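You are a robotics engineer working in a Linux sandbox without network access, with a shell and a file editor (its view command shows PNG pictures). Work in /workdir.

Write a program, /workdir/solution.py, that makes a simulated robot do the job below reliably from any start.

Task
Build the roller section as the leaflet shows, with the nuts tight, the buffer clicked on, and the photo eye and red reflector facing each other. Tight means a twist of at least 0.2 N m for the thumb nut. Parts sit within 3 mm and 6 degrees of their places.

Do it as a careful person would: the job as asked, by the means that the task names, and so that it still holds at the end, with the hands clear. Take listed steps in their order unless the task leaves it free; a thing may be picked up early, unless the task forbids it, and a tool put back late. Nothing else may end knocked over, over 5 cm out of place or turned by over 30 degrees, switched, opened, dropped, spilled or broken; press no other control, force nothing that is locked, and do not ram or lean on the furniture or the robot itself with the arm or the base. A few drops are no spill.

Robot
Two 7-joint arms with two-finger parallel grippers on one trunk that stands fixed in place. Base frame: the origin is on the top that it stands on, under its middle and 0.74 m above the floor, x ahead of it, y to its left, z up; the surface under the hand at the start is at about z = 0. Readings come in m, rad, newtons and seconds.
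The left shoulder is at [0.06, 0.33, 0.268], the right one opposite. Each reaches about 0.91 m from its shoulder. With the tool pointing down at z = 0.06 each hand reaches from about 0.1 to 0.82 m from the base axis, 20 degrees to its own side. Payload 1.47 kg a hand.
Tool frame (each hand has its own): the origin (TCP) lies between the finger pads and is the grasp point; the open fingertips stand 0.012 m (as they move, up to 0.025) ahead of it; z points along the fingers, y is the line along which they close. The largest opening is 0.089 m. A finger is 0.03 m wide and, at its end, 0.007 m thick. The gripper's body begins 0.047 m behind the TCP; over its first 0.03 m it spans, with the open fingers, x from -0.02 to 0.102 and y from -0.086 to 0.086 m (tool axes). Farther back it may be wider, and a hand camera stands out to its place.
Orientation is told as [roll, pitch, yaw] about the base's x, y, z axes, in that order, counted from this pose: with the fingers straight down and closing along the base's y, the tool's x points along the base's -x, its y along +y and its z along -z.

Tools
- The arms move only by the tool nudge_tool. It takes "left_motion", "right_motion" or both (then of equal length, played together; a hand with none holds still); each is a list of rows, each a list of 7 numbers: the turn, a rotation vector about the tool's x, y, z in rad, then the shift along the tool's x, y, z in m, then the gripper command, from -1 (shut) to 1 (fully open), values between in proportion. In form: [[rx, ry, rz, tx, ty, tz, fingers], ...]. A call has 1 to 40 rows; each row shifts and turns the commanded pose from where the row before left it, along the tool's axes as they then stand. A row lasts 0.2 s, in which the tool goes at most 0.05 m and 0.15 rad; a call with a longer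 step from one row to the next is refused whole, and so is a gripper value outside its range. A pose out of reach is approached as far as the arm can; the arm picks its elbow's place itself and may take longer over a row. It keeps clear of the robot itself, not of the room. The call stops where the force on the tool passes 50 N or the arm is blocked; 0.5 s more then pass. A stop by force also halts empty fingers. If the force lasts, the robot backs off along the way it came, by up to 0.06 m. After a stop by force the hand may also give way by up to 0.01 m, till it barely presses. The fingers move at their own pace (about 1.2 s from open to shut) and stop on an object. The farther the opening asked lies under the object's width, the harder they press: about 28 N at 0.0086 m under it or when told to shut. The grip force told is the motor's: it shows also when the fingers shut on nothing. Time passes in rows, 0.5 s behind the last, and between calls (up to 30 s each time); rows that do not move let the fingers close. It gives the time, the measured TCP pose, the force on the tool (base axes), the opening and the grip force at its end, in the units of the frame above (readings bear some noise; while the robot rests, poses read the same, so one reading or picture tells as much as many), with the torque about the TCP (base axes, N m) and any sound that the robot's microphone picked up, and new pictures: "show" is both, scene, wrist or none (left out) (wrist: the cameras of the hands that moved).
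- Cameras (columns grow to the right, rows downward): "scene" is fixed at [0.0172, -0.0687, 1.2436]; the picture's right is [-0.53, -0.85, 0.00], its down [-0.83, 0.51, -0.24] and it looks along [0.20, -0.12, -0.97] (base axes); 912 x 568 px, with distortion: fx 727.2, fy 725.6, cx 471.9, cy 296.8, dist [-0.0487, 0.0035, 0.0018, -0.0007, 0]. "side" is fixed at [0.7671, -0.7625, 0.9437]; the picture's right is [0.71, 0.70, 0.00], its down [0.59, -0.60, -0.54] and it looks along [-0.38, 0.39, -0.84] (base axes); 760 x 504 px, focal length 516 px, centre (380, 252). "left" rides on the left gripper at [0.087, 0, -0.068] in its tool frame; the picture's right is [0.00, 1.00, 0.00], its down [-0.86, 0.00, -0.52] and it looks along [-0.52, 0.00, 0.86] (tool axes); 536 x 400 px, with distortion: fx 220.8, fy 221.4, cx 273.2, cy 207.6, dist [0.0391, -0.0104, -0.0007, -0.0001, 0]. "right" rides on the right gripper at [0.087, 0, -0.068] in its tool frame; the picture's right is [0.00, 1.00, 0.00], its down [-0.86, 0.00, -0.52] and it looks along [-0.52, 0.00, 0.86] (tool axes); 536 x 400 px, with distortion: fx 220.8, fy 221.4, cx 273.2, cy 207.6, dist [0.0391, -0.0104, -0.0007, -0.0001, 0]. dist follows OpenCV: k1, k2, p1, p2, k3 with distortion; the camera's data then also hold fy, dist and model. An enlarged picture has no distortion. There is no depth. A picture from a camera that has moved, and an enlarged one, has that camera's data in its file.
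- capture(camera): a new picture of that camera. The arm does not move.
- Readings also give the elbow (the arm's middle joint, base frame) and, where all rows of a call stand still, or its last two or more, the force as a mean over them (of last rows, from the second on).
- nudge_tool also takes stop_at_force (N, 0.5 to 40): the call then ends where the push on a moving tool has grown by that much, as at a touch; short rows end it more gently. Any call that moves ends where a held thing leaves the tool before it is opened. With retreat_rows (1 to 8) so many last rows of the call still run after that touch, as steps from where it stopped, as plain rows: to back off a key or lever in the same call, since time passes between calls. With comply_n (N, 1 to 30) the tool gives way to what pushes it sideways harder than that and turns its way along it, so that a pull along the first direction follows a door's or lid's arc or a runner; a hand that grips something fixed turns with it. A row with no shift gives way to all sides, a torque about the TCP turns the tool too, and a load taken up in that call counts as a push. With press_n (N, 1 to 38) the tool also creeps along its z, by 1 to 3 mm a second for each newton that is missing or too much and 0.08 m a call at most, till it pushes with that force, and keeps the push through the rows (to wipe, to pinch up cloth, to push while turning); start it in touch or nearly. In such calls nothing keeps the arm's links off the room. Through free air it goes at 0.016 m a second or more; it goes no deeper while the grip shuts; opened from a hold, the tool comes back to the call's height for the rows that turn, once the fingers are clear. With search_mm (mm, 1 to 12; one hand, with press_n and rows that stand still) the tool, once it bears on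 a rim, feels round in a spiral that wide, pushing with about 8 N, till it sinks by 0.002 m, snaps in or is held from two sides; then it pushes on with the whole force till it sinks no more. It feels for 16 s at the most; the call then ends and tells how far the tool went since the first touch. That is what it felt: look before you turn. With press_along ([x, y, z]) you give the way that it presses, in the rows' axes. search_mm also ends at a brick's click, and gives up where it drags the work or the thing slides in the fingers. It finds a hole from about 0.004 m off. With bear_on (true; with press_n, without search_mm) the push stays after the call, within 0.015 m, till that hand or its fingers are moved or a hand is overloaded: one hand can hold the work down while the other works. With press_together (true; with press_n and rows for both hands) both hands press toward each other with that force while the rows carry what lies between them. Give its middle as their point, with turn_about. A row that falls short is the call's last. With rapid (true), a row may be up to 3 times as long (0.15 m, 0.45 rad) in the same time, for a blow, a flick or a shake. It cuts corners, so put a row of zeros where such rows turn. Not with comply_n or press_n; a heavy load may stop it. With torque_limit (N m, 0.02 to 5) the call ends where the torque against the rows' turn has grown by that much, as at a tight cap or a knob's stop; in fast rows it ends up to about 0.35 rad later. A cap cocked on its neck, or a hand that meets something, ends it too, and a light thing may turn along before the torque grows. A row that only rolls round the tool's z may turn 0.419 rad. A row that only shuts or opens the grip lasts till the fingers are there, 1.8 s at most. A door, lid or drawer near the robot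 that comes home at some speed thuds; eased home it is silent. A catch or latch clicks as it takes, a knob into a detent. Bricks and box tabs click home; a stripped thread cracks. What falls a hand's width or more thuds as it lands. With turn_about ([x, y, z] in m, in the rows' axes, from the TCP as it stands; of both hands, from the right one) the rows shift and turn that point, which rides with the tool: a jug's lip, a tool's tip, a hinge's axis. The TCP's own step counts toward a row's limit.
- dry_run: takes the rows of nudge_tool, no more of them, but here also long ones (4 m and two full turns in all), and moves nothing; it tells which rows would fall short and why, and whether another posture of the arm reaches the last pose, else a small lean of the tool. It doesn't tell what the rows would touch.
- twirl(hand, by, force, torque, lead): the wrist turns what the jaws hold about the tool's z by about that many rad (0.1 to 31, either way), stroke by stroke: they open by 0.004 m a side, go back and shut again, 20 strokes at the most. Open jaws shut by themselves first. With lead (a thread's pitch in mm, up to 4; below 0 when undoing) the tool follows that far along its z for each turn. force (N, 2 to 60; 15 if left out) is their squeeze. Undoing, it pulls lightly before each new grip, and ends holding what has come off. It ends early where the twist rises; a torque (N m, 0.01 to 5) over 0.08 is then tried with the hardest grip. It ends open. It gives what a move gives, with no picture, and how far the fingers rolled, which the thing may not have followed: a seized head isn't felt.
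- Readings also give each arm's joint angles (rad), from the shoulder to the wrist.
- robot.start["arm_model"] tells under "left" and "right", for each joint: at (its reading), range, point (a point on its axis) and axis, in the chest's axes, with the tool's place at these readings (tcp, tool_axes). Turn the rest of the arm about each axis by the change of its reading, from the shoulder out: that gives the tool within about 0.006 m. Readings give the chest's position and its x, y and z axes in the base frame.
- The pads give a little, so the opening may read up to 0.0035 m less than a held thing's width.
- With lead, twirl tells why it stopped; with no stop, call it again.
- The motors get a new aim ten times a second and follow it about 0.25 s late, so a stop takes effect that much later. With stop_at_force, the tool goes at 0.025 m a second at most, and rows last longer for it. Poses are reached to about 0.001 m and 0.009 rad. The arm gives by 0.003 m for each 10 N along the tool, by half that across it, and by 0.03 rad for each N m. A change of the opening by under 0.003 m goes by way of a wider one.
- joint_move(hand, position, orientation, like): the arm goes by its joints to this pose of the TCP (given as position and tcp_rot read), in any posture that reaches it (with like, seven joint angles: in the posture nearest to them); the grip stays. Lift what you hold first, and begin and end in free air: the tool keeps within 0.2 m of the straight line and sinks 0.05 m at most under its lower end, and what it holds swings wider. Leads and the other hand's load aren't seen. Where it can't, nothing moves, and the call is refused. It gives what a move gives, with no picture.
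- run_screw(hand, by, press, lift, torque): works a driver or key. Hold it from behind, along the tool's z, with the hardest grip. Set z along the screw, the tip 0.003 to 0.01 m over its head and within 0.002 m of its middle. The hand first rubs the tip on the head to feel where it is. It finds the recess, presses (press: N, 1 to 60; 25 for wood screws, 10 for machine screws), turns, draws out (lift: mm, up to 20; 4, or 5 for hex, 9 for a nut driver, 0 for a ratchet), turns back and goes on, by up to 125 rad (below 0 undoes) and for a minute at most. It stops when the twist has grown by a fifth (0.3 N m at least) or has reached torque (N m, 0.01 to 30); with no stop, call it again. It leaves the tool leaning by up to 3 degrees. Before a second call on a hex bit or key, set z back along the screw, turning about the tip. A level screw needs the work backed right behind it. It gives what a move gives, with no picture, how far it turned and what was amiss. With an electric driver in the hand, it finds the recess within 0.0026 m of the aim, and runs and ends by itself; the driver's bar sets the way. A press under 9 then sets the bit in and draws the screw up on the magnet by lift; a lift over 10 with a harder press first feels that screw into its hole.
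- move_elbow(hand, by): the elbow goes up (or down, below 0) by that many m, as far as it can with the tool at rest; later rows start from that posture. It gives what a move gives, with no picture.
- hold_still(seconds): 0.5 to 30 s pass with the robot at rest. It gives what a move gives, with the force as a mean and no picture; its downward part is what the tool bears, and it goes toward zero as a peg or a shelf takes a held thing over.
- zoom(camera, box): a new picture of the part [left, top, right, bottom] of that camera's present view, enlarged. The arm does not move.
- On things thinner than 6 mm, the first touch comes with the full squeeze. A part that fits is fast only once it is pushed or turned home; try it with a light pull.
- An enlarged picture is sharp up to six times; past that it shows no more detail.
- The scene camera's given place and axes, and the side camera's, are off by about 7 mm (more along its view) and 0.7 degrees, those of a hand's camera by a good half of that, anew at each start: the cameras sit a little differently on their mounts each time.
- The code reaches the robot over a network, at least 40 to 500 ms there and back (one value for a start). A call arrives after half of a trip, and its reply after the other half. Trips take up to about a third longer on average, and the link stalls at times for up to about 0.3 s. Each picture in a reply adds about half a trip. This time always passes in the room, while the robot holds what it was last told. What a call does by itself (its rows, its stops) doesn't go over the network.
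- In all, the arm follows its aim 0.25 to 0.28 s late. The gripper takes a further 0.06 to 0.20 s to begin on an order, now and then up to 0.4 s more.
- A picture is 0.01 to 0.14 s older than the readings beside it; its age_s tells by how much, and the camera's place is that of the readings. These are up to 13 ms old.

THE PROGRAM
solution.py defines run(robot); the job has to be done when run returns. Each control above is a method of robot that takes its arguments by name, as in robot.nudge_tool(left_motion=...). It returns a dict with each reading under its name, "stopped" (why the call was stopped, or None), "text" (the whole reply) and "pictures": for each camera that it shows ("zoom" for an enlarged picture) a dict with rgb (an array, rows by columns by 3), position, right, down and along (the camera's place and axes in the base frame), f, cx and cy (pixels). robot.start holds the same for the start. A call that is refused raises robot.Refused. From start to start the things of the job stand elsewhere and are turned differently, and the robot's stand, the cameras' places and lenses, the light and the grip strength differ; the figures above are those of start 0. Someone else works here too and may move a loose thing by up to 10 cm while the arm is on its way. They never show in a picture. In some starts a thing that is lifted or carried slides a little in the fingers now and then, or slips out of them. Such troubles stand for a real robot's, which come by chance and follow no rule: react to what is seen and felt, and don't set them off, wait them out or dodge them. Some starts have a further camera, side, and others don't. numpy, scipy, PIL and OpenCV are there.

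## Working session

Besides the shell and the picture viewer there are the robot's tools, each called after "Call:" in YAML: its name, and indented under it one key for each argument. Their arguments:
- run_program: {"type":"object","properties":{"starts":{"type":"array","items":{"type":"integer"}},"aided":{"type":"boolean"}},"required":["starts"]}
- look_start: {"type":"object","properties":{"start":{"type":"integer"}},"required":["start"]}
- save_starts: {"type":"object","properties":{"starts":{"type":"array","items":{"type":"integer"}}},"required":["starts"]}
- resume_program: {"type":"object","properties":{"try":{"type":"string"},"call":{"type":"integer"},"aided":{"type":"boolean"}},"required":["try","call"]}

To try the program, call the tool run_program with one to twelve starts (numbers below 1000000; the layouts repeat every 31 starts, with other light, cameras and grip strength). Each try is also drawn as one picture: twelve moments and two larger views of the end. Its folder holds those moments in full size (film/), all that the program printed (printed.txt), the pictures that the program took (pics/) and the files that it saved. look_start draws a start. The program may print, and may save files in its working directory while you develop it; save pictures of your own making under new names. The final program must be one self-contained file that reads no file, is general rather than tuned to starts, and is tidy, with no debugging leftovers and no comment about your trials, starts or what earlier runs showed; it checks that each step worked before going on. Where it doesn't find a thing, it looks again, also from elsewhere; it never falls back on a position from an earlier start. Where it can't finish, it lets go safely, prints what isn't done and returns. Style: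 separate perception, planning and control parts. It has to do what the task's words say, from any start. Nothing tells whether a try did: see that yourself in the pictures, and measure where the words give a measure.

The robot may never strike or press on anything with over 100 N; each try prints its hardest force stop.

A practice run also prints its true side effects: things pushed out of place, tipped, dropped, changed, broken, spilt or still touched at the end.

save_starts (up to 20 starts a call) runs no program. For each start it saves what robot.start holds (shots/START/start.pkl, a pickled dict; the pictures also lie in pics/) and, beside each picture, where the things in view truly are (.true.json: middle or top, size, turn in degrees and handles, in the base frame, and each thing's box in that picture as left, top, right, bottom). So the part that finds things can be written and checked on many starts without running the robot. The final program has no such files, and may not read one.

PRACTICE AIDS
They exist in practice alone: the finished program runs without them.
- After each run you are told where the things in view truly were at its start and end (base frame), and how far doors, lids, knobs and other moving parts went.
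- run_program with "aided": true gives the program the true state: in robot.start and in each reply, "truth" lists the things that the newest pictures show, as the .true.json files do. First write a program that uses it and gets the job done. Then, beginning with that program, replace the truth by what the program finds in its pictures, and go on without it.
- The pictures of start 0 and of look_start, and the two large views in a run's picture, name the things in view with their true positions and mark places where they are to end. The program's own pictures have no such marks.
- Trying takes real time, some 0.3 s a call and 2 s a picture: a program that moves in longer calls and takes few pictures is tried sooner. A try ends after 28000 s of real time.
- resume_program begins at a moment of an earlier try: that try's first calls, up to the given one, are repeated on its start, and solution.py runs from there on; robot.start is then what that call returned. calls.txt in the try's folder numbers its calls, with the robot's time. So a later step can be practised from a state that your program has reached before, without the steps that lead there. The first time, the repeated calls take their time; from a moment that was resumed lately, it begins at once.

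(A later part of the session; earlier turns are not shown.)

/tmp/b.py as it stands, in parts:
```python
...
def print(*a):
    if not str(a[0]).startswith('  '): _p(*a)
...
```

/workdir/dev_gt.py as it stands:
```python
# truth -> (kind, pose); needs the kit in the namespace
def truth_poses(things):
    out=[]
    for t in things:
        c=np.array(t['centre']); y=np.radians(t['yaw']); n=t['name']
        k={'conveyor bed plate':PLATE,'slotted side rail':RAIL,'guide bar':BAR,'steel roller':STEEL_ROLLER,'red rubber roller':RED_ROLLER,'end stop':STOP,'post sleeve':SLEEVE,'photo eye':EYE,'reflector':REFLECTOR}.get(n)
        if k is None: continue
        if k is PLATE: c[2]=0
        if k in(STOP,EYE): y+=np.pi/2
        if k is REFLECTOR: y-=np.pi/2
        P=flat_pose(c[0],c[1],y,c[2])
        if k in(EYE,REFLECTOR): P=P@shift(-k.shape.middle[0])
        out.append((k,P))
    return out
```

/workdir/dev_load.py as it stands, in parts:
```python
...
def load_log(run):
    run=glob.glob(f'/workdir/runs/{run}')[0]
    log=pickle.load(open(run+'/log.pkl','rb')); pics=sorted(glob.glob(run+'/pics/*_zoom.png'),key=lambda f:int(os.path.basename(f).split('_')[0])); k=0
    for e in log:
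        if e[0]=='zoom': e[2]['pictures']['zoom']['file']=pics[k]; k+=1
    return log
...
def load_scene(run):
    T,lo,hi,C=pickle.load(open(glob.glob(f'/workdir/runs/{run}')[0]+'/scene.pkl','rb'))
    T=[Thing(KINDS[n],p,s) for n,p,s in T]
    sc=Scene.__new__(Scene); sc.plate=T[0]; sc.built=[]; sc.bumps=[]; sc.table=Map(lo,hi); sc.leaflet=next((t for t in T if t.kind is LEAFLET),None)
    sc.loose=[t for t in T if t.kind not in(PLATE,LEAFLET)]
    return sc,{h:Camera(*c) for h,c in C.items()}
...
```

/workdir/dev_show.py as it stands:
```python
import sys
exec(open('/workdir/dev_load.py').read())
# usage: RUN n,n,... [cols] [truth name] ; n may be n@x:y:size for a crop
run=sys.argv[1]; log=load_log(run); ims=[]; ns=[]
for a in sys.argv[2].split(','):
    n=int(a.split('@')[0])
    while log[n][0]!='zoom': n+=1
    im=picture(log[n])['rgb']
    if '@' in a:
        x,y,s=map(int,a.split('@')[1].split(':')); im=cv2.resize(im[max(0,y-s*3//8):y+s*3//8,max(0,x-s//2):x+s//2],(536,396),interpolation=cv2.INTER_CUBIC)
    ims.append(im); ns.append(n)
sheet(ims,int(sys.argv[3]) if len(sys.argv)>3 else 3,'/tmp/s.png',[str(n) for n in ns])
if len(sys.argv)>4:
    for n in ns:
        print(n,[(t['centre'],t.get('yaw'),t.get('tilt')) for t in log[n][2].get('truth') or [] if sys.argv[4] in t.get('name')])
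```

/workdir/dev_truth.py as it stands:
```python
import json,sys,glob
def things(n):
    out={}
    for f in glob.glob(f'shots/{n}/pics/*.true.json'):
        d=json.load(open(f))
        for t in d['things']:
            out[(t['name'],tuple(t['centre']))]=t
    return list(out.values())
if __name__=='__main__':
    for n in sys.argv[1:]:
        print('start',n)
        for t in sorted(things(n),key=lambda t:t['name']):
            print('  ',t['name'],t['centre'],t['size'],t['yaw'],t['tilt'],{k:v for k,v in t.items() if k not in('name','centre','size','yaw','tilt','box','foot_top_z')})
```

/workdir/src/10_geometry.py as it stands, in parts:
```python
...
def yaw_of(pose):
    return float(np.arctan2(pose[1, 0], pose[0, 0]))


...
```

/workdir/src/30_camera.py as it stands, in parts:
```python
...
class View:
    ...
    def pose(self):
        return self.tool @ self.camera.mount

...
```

Call:
run_program:
  starts: [50,51,39,40,42,44,45,47]
  aided: true

```text
start 50: the program ran to its end; ended at 699 s after 359 calls; force stops 0; side effects: none; picture: runs/023_start50/film.png
truly, at the start (base frame, m): conveyor bed plate middle [0.434, 0.005, 0.046], turned -88.0 degrees; slotted side rail middle [0.386, -0.234, 0.018], turned 5.0 degrees; guide bar middle [0.394, -0.341, 0.009], turned -1.0 degrees; slotted side rail middle [0.376, -0.301, 0.018], turned 2.0 degrees; guide bar middle [0.332, -0.457, 0.009], turned 13.0 degrees; steel roller middle [0.25, 0.306, 0.022], turned -81.0 degrees; steel roller middle [0.269, 0.517, 0.016], turned -42.0 degrees; steel roller middle [0.48, 0.343, 0.022], turned -81.0 degrees; red rubber roller middle [0.388, 0.328, 0.022], turned -81.0 degrees; steel roller middle [0.164, 0.343, 0.016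], turned -99.0 degrees; red rubber roller middle [0.434, 0.335, 0.022], turned -81.0 degrees; end stop middle [0.26, 0.43, 0.031], turned -90.0 degrees; post sleeve middle [0.143, -0.222, 0.028], turned -36.0 degrees; post sleeve middle [0.161, -0.171, 0.028], turned -69.0 degrees; photo eye middle [0.084, -0.021, 0.011], turned 7.0 degrees; reflector middle [0.215, -0.048, 0.011], turned -168.0 degrees
truly, at the end (base frame, m): conveyor bed plate middle [0.434, 0.005, 0.046], turned -88.0 degrees; slotted side rail middle [0.504, 0.025, 0.028], turned 92.0 degrees; guide bar middle [0.394, -0.341, 0.009], turned -1.0 degrees; slotted side rail middle [0.365, 0.021, 0.028], turned 92.0 degrees; guide bar middle [0.332, -0.457, 0.009], turned 13.0 degrees; steel roller middle [0.431, 0.092, 0.038], turned -178.0 degrees; steel roller middle [0.431, 0.138, 0.038], turned 2.0 degrees; steel roller middle [0.432, 0.046, 0.038], turned 2.0 degrees; red rubber roller middle [0.433, 0.0, 0.038], turned 2.0 degrees; steel roller middle [0.164, 0.343, 0.016], turned -99.0 degrees; red rubber roller middle [0.435, 0.336, 0.022], turned -81.0 degrees; end stop middle [0.26, 0.43, 0.031], turned -90.0 degrees; post sleeve middle [0.143, -0.222, 0.028], turned -36.0 degrees; post sleeve middle [0.161, -0.171, 0.028], turned -69.0 degrees; photo eye middle [0.084, -0.021, 0.011], turned 7.0 degrees; reflector middle [0.215, -0.048, 0.011], turned -168.0 degrees
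[41] stock lacking: [] weak: []
[178] steel roller in slot 5: no way was found to bring the steel roller to its place
[358] Giving up: no steel roller was found. Not done: steel roller in slot 5, red roller in slot 6, guide bar 1, guide bar 2, thumb nut 1, thumb nut 2, thumb nut 3, thumb nut 4, end stop, buffer, post sleev
[359] end; done 6 t 699 cpu 63 MB 445

start 51: the program ran to its end; ended at 2207 s after 799 calls; force stops 0; side effects: none; picture: runs/023_start51/film.png
truly, at the start (base frame, m): conveyor bed plate middle [0.43, -0.102, 0.046], turned -90.0 degrees; slotted side rail middle [0.421, -0.335, 0.018], turned 3.0 degrees; guide bar middle [0.442, -0.452, 0.009], turned 2.0 degrees; slotted side rail middle [0.386, -0.388, 0.018], turned 2.0 degrees; guide bar middle [0.184, -0.537, 0.009], turned 4.0 degrees; steel roller middle [0.245, 0.2, 0.022], turned -90.0 degrees; steel roller middle [0.338, 0.2, 0.022], turned -90.0 degrees; steel roller middle [0.477, 0.2, 0.022], turned -90.0 degrees; red rubber roller middle [0.384, 0.2, 0.022], turned -90.0 degrees; steel roller middle [0.144, 0.132, 0.016], turned 84.0 degrees; red rubber roller middle [0.278, 0.419, 0.016], turned 157.0 degrees; end stop middle [0.145, 0.234, 0.031], turned -89.0 degrees; post sleeve middle [0.224, -0.332, 0.028], turned 153.0 degrees; post sleeve middle [0.152, -0.262, 0.028], turned -40.0 degrees; photo eye middle [0.276, -0.234, 0.011], turned -60.0 degrees; reflector middle [0.214, 0.083, 0.011], turned -97.0 degrees
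truly, at the end (base frame, m): conveyor bed plate middle [0.43, -0.102, 0.046], turned -90.0 degrees; slotted side rail middle [0.36, -0.084, 0.028], turned 90.0 degrees; guide bar middle [0.499, -0.085, 0.055], turned 90.0 degrees; slotted side rail middle [0.5, -0.085, 0.028], turned 90.0 degrees; guide bar middle [0.36, -0.084, 0.055], turned -90.0 degrees; steel roller middle [0.43, -0.061, 0.038], turned 180.0 degrees; steel roller middle [0.43, -0.153, 0.038], turned 0.0 degrees; steel roller middle [0.429, 0.031, 0.038], turned 0.0 degrees; red rubber roller middle [0.431, -0.199, 0.038], turned 180.0 degrees; steel roller middle [0.43, -0.015, 0.038], turned 180.0 degrees; red rubber roller middle [0.429, -0.107, 0.038], turned 180.0 degrees; end stop middle [0.429, -0.268, 0.041], turned -90.0 degrees; post sleeve middle [0.527, -0.132, 0.038], turned -90.0 degrees; post sleeve middle [0.332, -0.13, 0.038], turned -90.0 degrees; photo eye middle [0.339, -0.131, 0.077], turned -90.0 degrees; reflector middle [0.524, -0.131, 0.077], turned -90.0 degrees
[43] stock lacking: [] weak: []
[234] guide bar 2: the guide bar has slipped out of the fingers
[252] guide bar 2: the guide bar does not look as expected from close by
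[486] thumb nut 4: the thumb nut has slipped out of the fingers
[623] buffer: the fingers did not close on the buffer
[729] post sleeve 2: the post sleeve has slipped out of the fingers
[799] end; done 20 t 2207 cpu 100 MB 765

start 39: the program ran to its end; ended at 752 s after 336 calls; force stops 0; side effects: none; picture: runs/023_start39/film.png
truly, at the start (base frame, m): conveyor bed plate middle [0.437, -0.037, 0.046], turned -89.0 degrees; slotted side rail middle [0.344, -0.256, 0.018], turned -2.0 degrees; guide bar middle [0.36, -0.341, 0.009], turned 0.0 degrees; slotted side rail middle [0.378, -0.306, 0.018], turned -1.0 degrees; guide bar middle [0.351, -0.383, 0.009], turned 177.0 degrees; steel roller middle [0.318, 0.544, 0.016], turned 16.0 degrees; steel roller middle [0.377, 0.292, 0.022], turned -92.0 degrees; steel roller middle [0.516, 0.288, 0.022], turned -92.0 degrees; red rubber roller middle [0.399, 0.415, 0.016], turned -8.0 degrees; steel roller middle [0.33, 0.293, 0.022], turned -92.0 degrees; red rubber roller middle [0.102, 0.172, 0.016], turned -20.0 degrees; end stop middle [0.233, 0.444, 0.031], turned -108.0 degrees; post sleeve middle [0.236, -0.167, 0.028], turned 12.0 degrees; post sleeve middle [0.188, 0.095, 0.028], turned -133.0 degrees; photo eye middle [0.206, -0.004, 0.011], turned -166.0 degrees; reflector middle [0.232, -0.113, 0.011], turned -21.0 degrees
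truly, at the end (base frame, m): conveyor bed plate middle [0.437, -0.037, 0.046], turned -89.0 degrees; slotted side rail middle [0.507, -0.02, 0.028], turned 91.0 degrees; guide bar middle [0.361, -0.361, 0.008], turned -2.0 degrees; slotted side rail middle [0.366, -0.023, 0.028], turned 91.0 degrees; guide bar middle [0.35, -0.39, 0.009], turned 176.0 degrees; steel roller middle [0.434, 0.093, 0.038], turned 1.0 degrees; steel roller middle [0.435, 0.002, 0.038], turned 1.0 degrees; steel roller middle [0.434, 0.047, 0.038], turned 1.0 degrees; red rubber roller middle [0.437, -0.044, 0.038], turned 1.0 degrees; steel roller middle [0.44, -0.09, 0.038], turned 1.0 degrees; red rubber roller middle [0.437, -0.136, 0.038], turned -179.0 degrees; end stop middle [0.233, 0.444, 0.031], turned -108.0 degrees; post sleeve middle [0.236, -0.167, 0.028], turned 12.0 degrees; post sleeve middle [0.188, 0.095, 0.028], turned -133.0 degrees; photo eye middle [0.206, -0.004, 0.011], turned -166.0 degrees; reflector middle [0.232, -0.113, 0.011], turned -21.0 degrees
[41] stock lacking: [] weak: []
[271] guide bar 1: the guide bar has slipped out of the fingers
[287] guide bar 1: no way was found to bring the guide bar to its place
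[311] guide bar 1: no way was found to bring the guide bar to its place
[335] Giving up: no hand can get at the guide bar. Not done: guide bar 1, guide bar 2, thumb nut 1, thumb nut 2, thumb nut 3, thumb nut 4, end stop, buffer, post sleeve 1, post sleeve 2, photo eye, reflecto
[336] end; done 8 t 752 cpu 53 MB 515

start 40: the program ran to its end; ended at 1810 s after 655 calls; force stops 0; side effects: none; picture: runs/023_start40/film.png
truly, at the start (base frame, m): conveyor bed plate middle [0.434, -0.022, 0.046], turned -92.0 degrees; slotted side rail middle [0.283, -0.244, 0.018], turned 2.0 degrees; guide bar middle [0.46, -0.48, 0.009], turned -6.0 degrees; slotted side rail middle [0.365, -0.348, 0.018], turned -177.0 degrees; guide bar middle [0.483, -0.423, 0.009], turned 0.0 degrees; steel roller middle [0.466, 0.501, 0.016], turned -54.0 degrees; steel roller middle [0.396, 0.305, 0.022], turned -88.0 degrees; steel roller middle [0.535, 0.309, 0.022], turned -88.0 degrees; red rubber roller middle [0.442, 0.306, 0.022], turned -88.0 degrees; steel roller middle [0.349, 0.303, 0.022], turned -88.0 degrees; red rubber roller middle [0.489, 0.308, 0.022], turned -88.0 degrees; end stop middle [0.276, 0.444, 0.031], turned -84.0 degrees; post sleeve middle [0.178, -0.299, 0.028], turned -80.0 degrees; post sleeve middle [0.483, -0.244, 0.028], turned 143.0 degrees; photo eye middle [0.263, -0.136, 0.011], turned -153.0 degrees; reflector middle [0.183, 0.288, 0.011], turned 172.0 degrees
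truly, at the end (base frame, m): conveyor bed plate middle [0.433, -0.022, 0.046], turned -92.0 degrees; slotted side rail middle [0.504, -0.007, 0.028], turned -92.0 degrees; guide bar middle [0.364, -0.004, 0.055], turned 88.0 degrees; slotted side rail middle [0.363, -0.003, 0.028], turned -92.0 degrees; guide bar middle [0.504, -0.008, 0.055], turned 88.0 degrees; steel roller middle [0.436, 0.11, 0.038], turned -2.0 degrees; steel roller middle [0.433, 0.019, 0.038], turned -2.0 degrees; steel roller middle [0.43, -0.073, 0.038], turned -2.0 degrees; red rubber roller middle [0.431, -0.027, 0.038], turned -2.0 degrees; steel roller middle [0.436, 0.065, 0.038], turned -2.0 degrees; red rubber roller middle [0.429, -0.12, 0.038], turned -2.0 degrees; end stop middle [0.428, -0.188, 0.041], turned -92.0 degrees; post sleeve middle [0.334, -0.049, 0.038], turned -92.0 degrees; post sleeve middle [0.531, -0.054, 0.038], turned 178.0 degrees; photo eye middle [0.342, -0.048, 0.077], turned -92.0 degrees; reflector middle [0.527, -0.054, 0.077], turned -91.0 degrees
[41] stock lacking: [] weak: []
[194] red roller in slot 6: the red roller has slipped out of the fingers
[503] post sleeve 2: the post sleeve has slipped out of the fingers
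[655] end; done 20 t 1810 cpu 78 MB 770

start 42: the program ran to its end; ended at 1632 s after 578 calls; force stops 0; side effects: none; picture: runs/023_start42/film.png
truly, at the start (base frame, m): conveyor bed plate middle [0.447, -0.024, 0.046], turned -89.0 degrees; slotted side rail middle [0.517, -0.459, 0.018], turned 5.0 degrees; guide bar middle [0.385, -0.35, 0.009], turned -3.0 degrees; slotted side rail middle [0.369, -0.296, 0.018], turned -2.0 degrees; guide bar middle [0.371, -0.398, 0.009], turned -1.0 degrees; steel roller middle [0.245, 0.325, 0.022], turned -102.0 degrees; steel roller middle [0.336, 0.305, 0.022], turned -102.0 degrees; steel roller middle [0.472, 0.275, 0.022], turned -102.0 degrees; red rubber roller middle [0.541, 0.476, 0.016], turned -133.0 degrees; steel roller middle [0.225, 0.013, 0.016], turned -36.0 degrees; red rubber roller middle [0.427, 0.285, 0.022], turned -102.0 degrees; end stop middle [0.176, 0.443, 0.031], turned -82.0 degrees; post sleeve middle [0.221, 0.118, 0.028], turned 86.0 degrees; post sleeve middle [0.283, -0.222, 0.028], turned 120.0 degrees; photo eye middle [0.287, 0.165, 0.011], turned -17.0 degrees; reflector middle [0.111, -0.188, 0.011], turned -61.0 degrees
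truly, at the end (base frame, m): conveyor bed plate middle [0.447, -0.025, 0.046], turned -89.0 degrees; slotted side rail middle [0.377, -0.009, 0.028], turned 91.0 degrees; guide bar middle [0.516, -0.006, 0.055], turned 91.0 degrees; slotted side rail middle [0.517, -0.006, 0.028], turned 91.0 degrees; guide bar middle [0.376, -0.009, 0.055], turned 91.0 degrees; steel roller middle [0.448, -0.076, 0.038], turned -179.0 degrees; steel roller middle [0.446, 0.062, 0.038], turned -179.0 degrees; steel roller middle [0.445, 0.016, 0.038], turned -179.0 degrees; red rubber roller middle [0.447, -0.03, 0.038], turned -179.0 degrees; steel roller middle [0.444, 0.108, 0.038], turned -179.0 degrees; red rubber roller middle [0.447, -0.123, 0.038], turned -179.0 degrees; end stop middle [0.451, -0.192, 0.041], turned 91.0 degrees; post sleeve middle [0.349, -0.056, 0.038], turned -179.0 degrees; post sleeve middle [0.546, -0.051, 0.038], turned 1.0 degrees; photo eye middle [0.357, -0.055, 0.077], turned -89.0 degrees; reflector middle [0.541, -0.052, 0.077], turned -89.0 degrees
[39] stock lacking: [] weak: []
[578] end; done 20 t 1632 cpu 61 MB 768

start 44: the program ran to its end; ended at 1870 s after 677 calls; force stops 0; side effects: none; picture: runs/023_start44/film.png
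truly, at the start (base frame, m): conveyor bed plate middle [0.441, 0.0, 0.046], turned -87.0 degrees; slotted side rail middle [0.357, -0.218, 0.018], turned 1.0 degrees; guide bar middle [0.43, -0.346, 0.009], turned 3.0 degrees; slotted side rail middle [0.349, -0.273, 0.018], turned -4.0 degrees; guide bar middle [0.541, -0.485, 0.009], turned -1.0 degrees; steel roller middle [0.285, 0.321, 0.022], turned -93.0 degrees; steel roller middle [0.378, 0.316, 0.022], turned -93.0 degrees; steel roller middle [0.44, 0.511, 0.016], turned -145.0 degrees; red rubber roller middle [0.424, 0.313, 0.022], turned -93.0 degrees; steel roller middle [0.331, 0.319, 0.022], turned -93.0 degrees; red rubber roller middle [0.471, 0.311, 0.022], turned -93.0 degrees; end stop middle [0.213, 0.435, 0.031], turned -71.0 degrees; post sleeve middle [0.289, -0.135, 0.028], turned 10.0 degrees; post sleeve middle [0.279, -0.026, 0.028], turned 57.0 degrees; photo eye middle [0.264, -0.092, 0.011], turned 85.0 degrees; reflector middle [0.187, 0.077, 0.011], turned 84.0 degrees
truly, at the end (base frame, m): conveyor bed plate middle [0.441, 0.0, 0.046], turned -87.0 degrees; slotted side rail middle [0.37, 0.014, 0.028], turned 93.0 degrees; guide bar middle [0.509, 0.021, 0.055], turned 93.0 degrees; slotted side rail middle [0.511, 0.021, 0.028], turned 93.0 degrees; guide bar middle [0.369, 0.013, 0.055], turned 93.0 degrees; steel roller middle [0.442, -0.051, 0.038], turned 3.0 degrees; steel roller middle [0.437, 0.087, 0.038], turned -177.0 degrees; steel roller middle [0.436, 0.132, 0.038], turned -177.0 degrees; red rubber roller middle [0.447, -0.098, 0.038], turned -177.0 degrees; steel roller middle [0.437, 0.041, 0.038], turned -177.0 degrees; red rubber roller middle [0.44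, -0.005, 0.038], turned -177.0 degrees; end stop middle [0.449, -0.166, 0.041], turned -87.0 degrees; post sleeve middle [0.345, -0.035, 0.038], turned 3.0 degrees; post sleeve middle [0.54, -0.025, 0.038], turned -87.0 degrees; photo eye middle [0.352, -0.035, 0.077], turned -87.0 degrees; reflector middle [0.536, -0.024, 0.077], turned -87.0 degrees
[41] stock lacking: [] weak: [('roller rack', 0.49)]
[328] thumb nut 3: the thumb nut has slipped out of the fingers
[339] a reflector is not seen where it was
[368] thumb nut 3: the thumb nut has slipped out of the fingers
[677] end; done 20 t 1870 cpu 88 MB 779

start 45: the program ran to its end; ended at 1594 s after 574 calls; force stops 0; side effects: none; picture: runs/023_start45/film.png
truly, at the start (base frame, m): conveyor bed plate middle [0.445, 0.077, 0.046], turned -90.0 degrees; slotted side rail middle [0.123, -0.125, 0.018], turned -176.0 degrees; guide bar middle [0.464, -0.261, 0.009], turned -179.0 degrees; slotted side rail middle [0.347, -0.196, 0.018], turned 1.0 degrees; guide bar middle [0.408, -0.36, 0.009], turned 3.0 degrees; steel roller middle [0.108, 0.52, 0.016], turned 110.0 degrees; steel roller middle [0.405, 0.392, 0.022], turned -95.0 degrees; steel roller middle [0.571, 0.554, 0.016], turned 31.0 degrees; red rubber roller middle [0.451, 0.387, 0.022], turned -95.0 degrees; steel roller middle [0.359, 0.396, 0.022], turned -95.0 degrees; red rubber roller middle [0.498, 0.383, 0.022], turned -95.0 degrees; end stop middle [0.268, 0.573, 0.031], turned -53.0 degrees; post sleeve middle [0.261, 0.162, 0.028], turned 40.0 degrees; post sleeve middle [0.29, 0.045, 0.028], turned -120.0 degrees; photo eye middle [0.156, -0.007, 0.011], turned -82.0 degrees; reflector middle [0.246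, -0.06, 0.011], turned 43.0 degrees
truly, at the end (base frame, m): conveyor bed plate middle [0.444, 0.077, 0.046], turned -90.0 degrees; slotted side rail middle [0.374, 0.094, 0.028], turned 90.0 degrees; guide bar middle [0.375, 0.094, 0.055], turned -90.0 degrees; slotted side rail middle [0.514, 0.094, 0.028], turned 90.0 degrees; guide bar middle [0.515, 0.094, 0.055], turned 90.0 degrees; steel roller middle [0.445, 0.026, 0.038], turned 0.0 degrees; steel roller middle [0.443, 0.118, 0.038], turned -180.0 degrees; steel roller middle [0.443, 0.21, 0.038], turned 0.0 degrees; red rubber roller middle [0.443, 0.072, 0.038], turned -180.0 degrees; steel roller middle [0.443, 0.164, 0.038], turned -180.0 degrees; red rubber roller middle [0.444, -0.021, 0.038], turned -180.0 degrees; end stop middle [0.444, -0.09, 0.041], turned -90.0 degrees; post sleeve middle [0.347, 0.047, 0.038], turned 90.0 degrees; post sleeve middle [0.542, 0.047, 0.038], turned -90.0 degrees; photo eye middle [0.354, 0.047, 0.077], turned -90.0 degrees; reflector middle [0.538, 0.047, 0.077], turned -90.0 degrees
[41] stock lacking: [] weak: []
[574] end; done 20 t 1594 cpu 57 MB 777

start 47: the program ran to its end; ended at 1934 s after 685 calls; force stops 0; side effects: none; picture: runs/023_start47/film.png
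truly, at the start (base frame, m): conveyor bed plate middle [0.442, -0.031, 0.046], turned -91.0 degrees; slotted side rail middle [0.345, -0.256, 0.018], turned 2.0 degrees; guide bar middle [0.335, -0.361, 0.009], turned 177.0 degrees; slotted side rail middle [0.33, -0.312, 0.018], turned -1.0 degrees; guide bar middle [0.35, -0.436, 0.009], turned -167.0 degrees; steel roller middle [0.469, 0.524, 0.016], turned -10.0 degrees; steel roller middle [0.331, 0.324, 0.022], turned -89.0 degrees; steel roller middle [0.47, 0.327, 0.022], turned -89.0 degrees; red rubber roller middle [0.377, 0.325, 0.022], turned -89.0 degrees; steel roller middle [0.065, 0.139, 0.016], turned 82.0 degrees; red rubber roller middle [0.424, 0.326, 0.022], turned -89.0 degrees; end stop middle [0.289, 0.485, 0.031], turned -71.0 degrees; post sleeve middle [0.182, -0.212, 0.028], turned -163.0 degrees; post sleeve middle [0.276, -0.015, 0.028], turned 82.0 degrees; photo eye middle [0.221, 0.128, 0.011], turned -171.0 degrees; reflector middle [0.171, -0.067, 0.011], turned 26.0 degrees
truly, at the end (base frame, m): conveyor bed plate middle [0.441, -0.031, 0.046], turned -91.0 degrees; slotted side rail middle [0.512, -0.015, 0.028], turned 89.0 degrees; guide bar middle [0.511, -0.016, 0.055], turned -91.0 degrees; slotted side rail middle [0.371, -0.013, 0.028], turned 89.0 degrees; guide bar middle [0.371, -0.014, 0.055], turned -91.0 degrees; steel roller middle [0.442, 0.102, 0.038], turned -1.0 degrees; steel roller middle [0.44, 0.01, 0.038], turned -1.0 degrees; steel roller middle [0.441, 0.056, 0.038], turned -1.0 degrees; red rubber roller middle [0.44, -0.036, 0.038], turned -1.0 degrees; steel roller middle [0.439, -0.082, 0.038], turned -1.0 degrees; red rubber roller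 middle [0.439, -0.129, 0.038], turned -1.0 degrees; end stop middle [0.438, -0.197, 0.041], turned -91.0 degrees; post sleeve middle [0.343, -0.06, 0.038], turned 180.0 degrees; post sleeve middle [0.539, -0.061, 0.038], turned -91.0 degrees; photo eye middle [0.349, -0.06, 0.077], turned -91.0 degrees; reflector middle [0.535, -0.061, 0.077], turned -91.0 degrees
[41] stock lacking: [] weak: []
[449] buffer: the buffer has slipped out of the fingers
[651] reflector: the reflector has slipped out of the fingers
[685] end; done 20 t 1934 cpu 86 MB 766
```

```bash
cd /workdir; tail -32 runs/023_start50/notes.txt | cut -c1-220; echo; tail -22 runs/023_start39/notes.txt | cut -c1-220; ./py dev_show.py 023_start50 180,182,184,186,188,190
```

```text
[120 t=237 cpu=14]   plate 0.69 [-0.2  0.2]
[125 t=245 cpu=14]   seat steel roller -0.1 -0.1 aside 1.1 [-0. -1.] 
[128 t=249 cpu=15]   verify 1.06 [-1.4 -0.1  0.6] -0.1
[128 t=249 cpu=15] steel roller in slot 2: done
[134 t=264 cpu=15]   near steel roller 0.9 [np.float64(1.0)] [ 0.1 -0.9]
[138 t=272 cpu=15]  picked steel roller left final cost 5.4 lean 0 at [0.481 0.343 0.022] width 31.4
[140 t=275 cpu=16]   in hand steel roller 1.1 1.0 -0.6 -0.2
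[141 t=275 cpu=16]   plate 0.64 [ 0. -0.]
[145 t=281 cpu=16]   seat steel roller 0.2 0.2 aside 0.8 [-0.7  0.4] 
[148 t=286 cpu=16]   verify 1.0 [-0.6 -0.2  1.4] -0.1
[148 t=286 cpu=16] steel roller in slot 3: done
[153 t=292 cpu=17]   near red roller 0.87 [np.float64(1.0)] [ 0.  -0.3]
[157 t=300 cpu=17]  picked red roller left final cost 5.4 lean 0 at [0.389 0.327 0.022] width 31.1
[159 t=303 cpu=17]   in hand red roller 0.93 -0.0 -0.5 -0.4
[160 t=303 cpu=18]   plate 0.66 [-0.   0.7]
[166 t=312 cpu=18]   seat red roller 0.1 0.1 aside 0.6 [ 0.  -0.6] 
[169 t=315 cpu=18]   verify 1.02 [-0.7 -0.3  0.7] 0.1
[169 t=315 cpu=18] red roller in slot 4: done
[178 t=315 cpu=21] steel roller in slot 5: no way was found to bring the steel roller to its place
[192 t=348 cpu=25]   found steel roller [(0.72, False, [164.0, 342.0, 16.0], [0.0, -0.0, 1.0]), (np.float64(0.41), False, [164.0, 343.0, 16.0], [0.0, -0.0, 1.0])]
[217 t=388 cpu=26]   plate 0.63 [0.5 0.1]
[224 t=408 cpu=32]   found steel roller [(0.74, False, [165.0, 343.0, 16.0], [0.0, 0.0, 1.0]), (np.float64(0.42), False, [164.0, 343.0, 16.0], [0.0, -0.0, 1.0])]
[237 t=441 cpu=32]   plate 0.62 [ 0.  -0.2]
[268 t=496 cpu=36]   plate 0.61 [ 0.5 -0.5]
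[274 t=516 cpu=44]   found steel roller [(0.36, True, [548.0, 42.0, 59.0], [-0.67, 0.0, 0.74]), (0.42, True, [486.0, 81.0, 75.0], [-0.44, -0.0, 0.9])]
[301 t=562 cpu=44]   plate 0.64 [-0.1  0.3]
[308 t=582 cpu=51]   found steel roller [(0.74, False, [164.0, 343.0, 16.0], [0.0, 0.0, 1.0]), (np.float64(0.41), False, [164.0, 343.0, 16.0], [0.0, -0.0, 1.0])]
[321 t=614 cpu=51]   plate 0.64 [-0.4  0.2]
[352 t=670 cpu=55]   plate 0.59 [ 0.4 -0.2]
[358 t=691 cpu=63]   found steel roller [(0.38, True, [545.0, 51.0, 66.0], [-0.86, -0.0, 0.52]), (0.37, True, [532.0, 28.0, 68.0], [-0.83, 0.0, 0.56])]
[358 t=691 cpu=63] Giving up: no steel roller was found. Not done: steel roller in slot 5, red roller in slot 6, guide bar 1, guide bar 2, thumb nut 1, thumb nut 2, thumb nut 3, thumb nut 4, end stop, buffer, post sleeve
[359 t=699 cpu=63] end; done 6 t 699 cpu 63 MB 445

[245 t=541 cpu=26]   firmer red roller 2.2
[248 t=562 cpu=26]   eased [ 1.3 12.5  5.3] -0.7 -> [1.8 1.1 5.2] [ 0.02  0.01 -0.03]
[249 t=563 cpu=26]   eased [1.8 1.1 3.2] -0.03 -> [0.9 2.9 2.8] [ 0.08 -0.04 -0.06]
[250 t=564 cpu=26]   eased [0.9 2.9 0.8] -0.06 -> [-1.7 -0.2  5.5] [ 0.   -0.13 -0.02]
[251 t=566 cpu=26]   eased [-1.7 -0.2  3.5] -0.02 -> [1.6 1.7 0.5] [ 0.05 -0.11 -0.07]
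[251 t=566 cpu=26]   seat red roller 2.2 2.1 aside 3.7 [3.2 1.6] 
[253 t=568 cpu=26]   in hand red roller 0.91 -1.0 0.6 -0.8
[254 t=568 cpu=26]   plate 0.62 [-0.8 -0.2]
[258 t=577 cpu=26]   seat red roller -0.4 -0.4 aside 0.3 [-0.2  0.1] 
[261 t=581 cpu=26]   verify 0.98 [ 0.7 -1.   0.6] -0.1
[261 t=581 cpu=26] red roller in slot 6: done
[266 t=588 cpu=27]   near guide bar 1.03 [np.float64(0.83)] [ 0.  -0.1]
[271 t=599 cpu=27] guide bar 1: the guide bar has slipped out of the fingers
[287 t=632 cpu=31]   found guide bar [(0.77, False, [361.0, -361.0, 8.0], [-0.0, 1.0, -0.0]), (0.77, False, [362.0, -362.0, 8.0], [-0.0, 1.0, 0.0])]
[287 t=632 cpu=34] guide bar 1: no way was found to bring the guide bar to its place
[299 t=661 cpu=38]   found guide bar [(0.7, False, [362.0, -361.0, 8.0], [0.0, 1.0, 0.0]), (0.84, False, [361.0, -362.0, 8.0], [-0.0, 1.0, 0.0])]
[311 t=687 cpu=41]   found guide bar [(0.81, False, [350.0, -390.0, 9.0], [0.0, 0.0, 1.0]), (0.84, False, [350.0, -390.0, 9.0], [0.0, -0.0, 1.0])]
[311 t=687 cpu=44] guide bar 1: no way was found to bring the guide bar to its place
[323 t=716 cpu=46]   found guide bar [(0.81, False, [361.0, -361.0, 8.0], [-0.0, 1.0, 0.0]), (0.85, False, [361.0, -362.0, 8.0], [-0.0, 1.0, -0.0])]
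[335 t=742 cpu=50]   found guide bar [(0.78, False, [350.0, -390.0, 9.0], [0.0, -0.0, 1.0]), (0.89, False, [350.0, -390.0, 9.0], [0.0, -0.0, 1.0])]
[335 t=742 cpu=53] Giving up: no hand can get at the guide bar. Not done: guide bar 1, guide bar 2, thumb nut 1, thumb nut 2, thumb nut 3, thumb nut 4, end stop, buffer, post sleeve 1, post sleeve 2, photo eye, reflector
[336 t=752 cpu=53] end; done 8 t 752 cpu 53 MB 515
```

View /workdir/runs/023_start50/film.png

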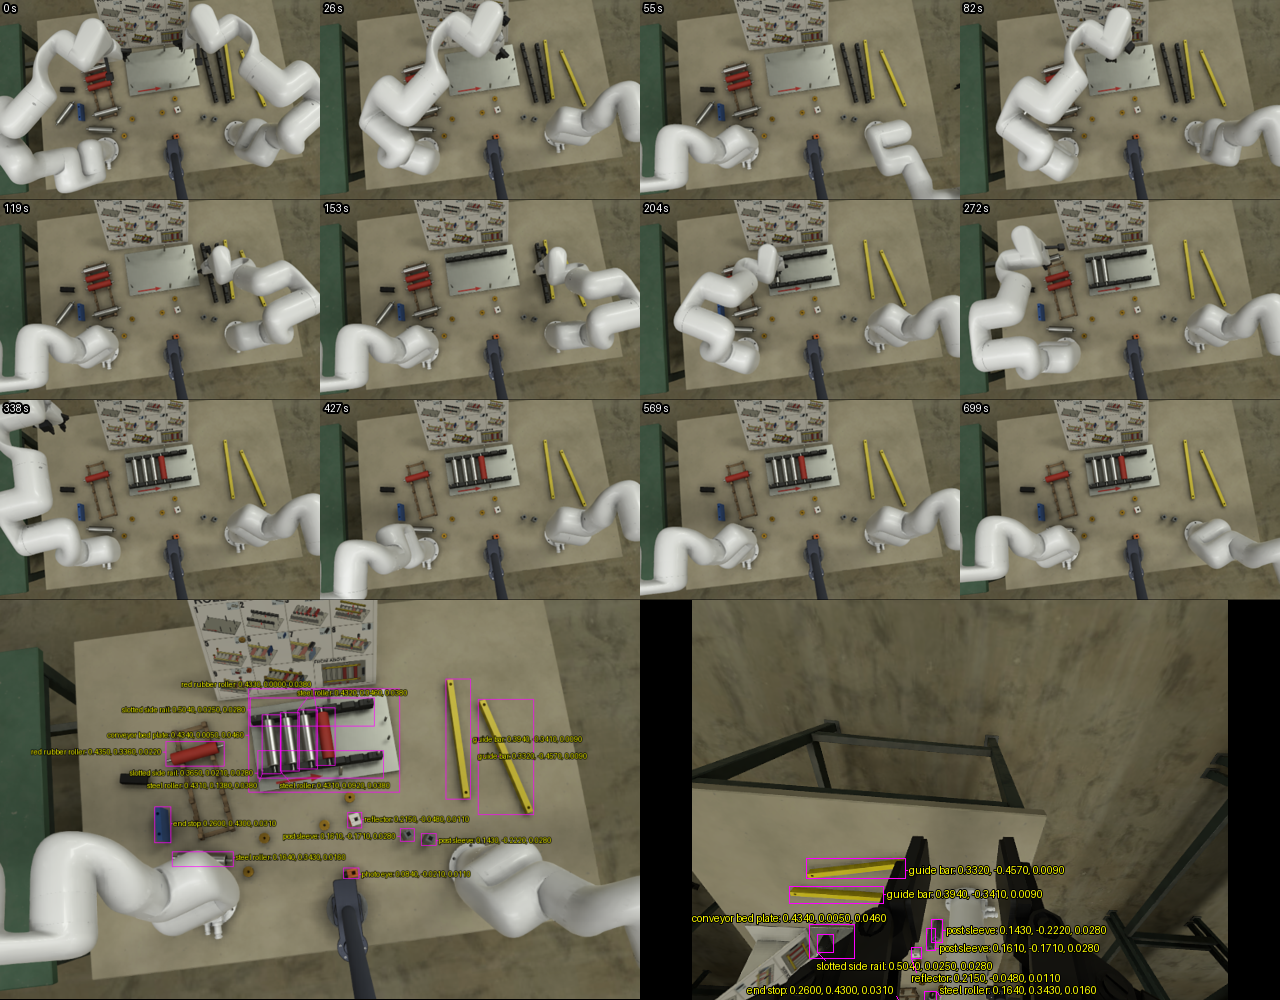

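```bash
cd /workdir; cat > /tmp/d1.py <<'E'
from dev_load import *
log=load_log('023_start50')
for i in range(168,180):
    e=log[i]
    if e[0]=='dry_run': print(i,list(e[1]),len(list(e[1].values())[0]),e[2]['text'][:420].replace('\n',' '))
    else: print(i,e[0])
sc,_=load_scene('023_start50')
for t in sc.loose: print(t.kind.name,np.round(t.pose[:3,3]*1000),round(np.degrees(yaw_of(t.pose))))
E
./py /tmp/d1.py; cat dev_plan.py
```

```text
168 nudge_tool
169 zoom
170 ['left_motion'] 21 left hand would fall short: row 7, 8, 9, 10 (row 7: the arm would meet the robot's body; short by 0.012 m and 0.0 rad; another posture of the arm reaches the last pose)
171 ['left_motion'] 21 left hand would fall short: row 7, 8, 9, 10 (row 7: the arm would meet the robot's body; short by 0.012 m and 0.0 rad; another posture of the arm reaches the last pose)
172 ['left_motion'] 21 left hand would fall short: row 7, 8, 9, 10 (row 7: the arm would meet the robot's body; short by 0.009 m and 0.0 rad; another posture of the arm reaches the last pose)
173 ['left_motion'] 17 left hand would fall short: row 7, 8, 9, 10 (row 7: the arm would meet the robot's body; short by 0.015 m and 0.0 rad; another posture of the arm reaches the last pose)
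174 ['left_motion'] 21 left hand would fall short: row 7, 8, 9, 10 (row 7: the arm would meet the robot's body; short by 0.006 m and 0.0 rad; another posture of the arm reaches the last pose)
175 ['left_motion'] 21 left hand would fall short: row 7, 8, 9, 10 (row 7: the arm would meet the robot's body; short by 0.012 m and 0.0 rad; another posture of the arm reaches the last pose)
176 ['left_motion'] 21 left hand would fall short: row 7, 8, 9, 10 (row 7: the arm would meet the robot's body; short by 0.009 m and 0.0 rad; another posture of the arm reaches the last pose)
177 ['left_motion'] 17 left hand would fall short: row 7, 8, 9, 10 (row 7: the arm would meet the robot's body; short by 0.015 m and 0.0 rad; another posture of the arm reaches the last pose)
178 ['left_motion'] 21 left hand would fall short: row 7, 8, 9, 10 (row 7: the arm would meet the robot's body; short by 0.006 m and 0.0 rad; another posture of the arm reaches the last pose)
179 nudge_tool
side rail [ 386. -234.   18.] 5
side rail [ 376. -301.   18.] 2
guide bar [ 394. -341.    9.] -1
guide bar [ 332. -457.    9.] 13
red roller [434. 335.  22.] 99
red roller [388. 327.  22.] 99
steel roller [269. 517.  16.] 138
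steel roller [164. 343.  16.] 81
steel roller [250. 306.  22.] 99
steel roller [480. 344.  22.] 99
roller rack [364. 325.   0.] 9
end stop [260. 430.  31.] 180
buffer [390. 499.  10.] 81
photo eye [ 84. -28.  11.] 97
reflector [216. -52.  11.] 102
post sleeve [ 160. -170.   28.] 112
post sleeve [ 143. -222.   28.] 54
thumb nut [211.  30.   8.] -1
thumb nut [198. 183.   8.] -5
thumb nut [119. 232.   8.] -2
thumb nut [274. -43.   8.] -7
exec(open('dev_load.py').read())
PARK={h:np.array([0.5,OUTWARD[h]*np.radians(85),SURVEY_HEIGHT,0,0,0]) for h in HANDS}
def sim_step(sc,step,hand,polar,verbose=False):
    s=''
    for _ in range(7):
        t1=time.time(); ok=False
        for k,tr in enumerate(itertools.islice(Planner(sc,step,hand).transfers(),40)):
            h=tr.pick.hand
            going=route(Room(sc.things),h,polar[h],to_polar(h,tr.pick.hover),tr.pick.opening)
            carrying=going and route(Room(sc.without(tr.thing)),h,to_polar(h,tr.pick.hover),to_polar(h,tr.put.hover),tr.grasp.width,tr.grasp)
            if carrying: ok=True; break
        if not ok: sc.built.append(step); return s+'NONE',hand
        hand=h; polar[h]=to_polar(h,tr.put.hover); sc.loose.remove(tr.thing)
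        lean=np.degrees(np.arccos(min(1,-tr.pick.tool[2,2])))
        s+=f'{h[0]}{tr.cost:.1f}'+(f'#{k}' if k else '')+(f'/{lean:.0f}deg' if lean>1 else '')
        if verbose: print(step.name,h,'cost %.1f+%.1f+%.1f'%(tr.grasp.cost,tr.pick.cost,tr.put.cost),'at',tr.thing.pose[:2,3],'open',round(tr.pick.opening*1e3),round(tr.put.opening*1e3),'to',tr.target[:2,3],tr.final,'rows',len(going),len(carrying),'%.1fs'%(time.time()-t1))
        if tr.final: sc.built.append(step); return s,hand
        target=tr.target
        if tr.taking:
            g,take=tr.taking; s+='=H'; hand=take.hand; polar[h]=PARK[h]
            going=route(Room(sc.things+[Thing(g.kind,tr.target)]),hand,PARK[hand],to_polar(hand,take.hover),take.opening)
            if not going: s+='(no way)'
            found=None
            for put,target in itertools.islice(Planner(sc,step,hand).set_downs(hand,g),12):
                if route(Room(sc.things),hand,to_polar(hand,take.tool),to_polar(hand,put.hover),g.width,g): found=put; break
            if not found: sc.built.append(step); return s+'NOSPOT',hand
            polar[hand]=to_polar(hand,put.hover)
        s+='>'; sc.loose.append(Thing(tr.thing.kind,plainest(tr.thing.kind,target)))
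    sc.built.append(step); return s+'LOOP',hand
def simulate(run,verbose=False):
    sc,_=load_scene(run); hand='right'; out=[]; t0=time.time(); polar=dict(PARK)
    for step in STEPS:
        if not any(t.kind is step.kind for t in sc.loose): out.append(f'{step.name.split()[1][:4]}:MISSING'); sc.built.append(step); continue
        s,hand=sim_step(sc,step,hand,polar,verbose)
        if step.kind is NUT: s+='(%d)'%len(Planner(sc,step,hand).twirlings()[1])
        out.append(f'{step.kind.name.split()[-1][:3]}:{s}')
    print(run,' '.join(out),'%.0fs'%(time.time()-t0),flush=True)
if __name__=='__main__':
    for run in sys.argv[1:]: simulate(run,len(sys.argv)==2)
```

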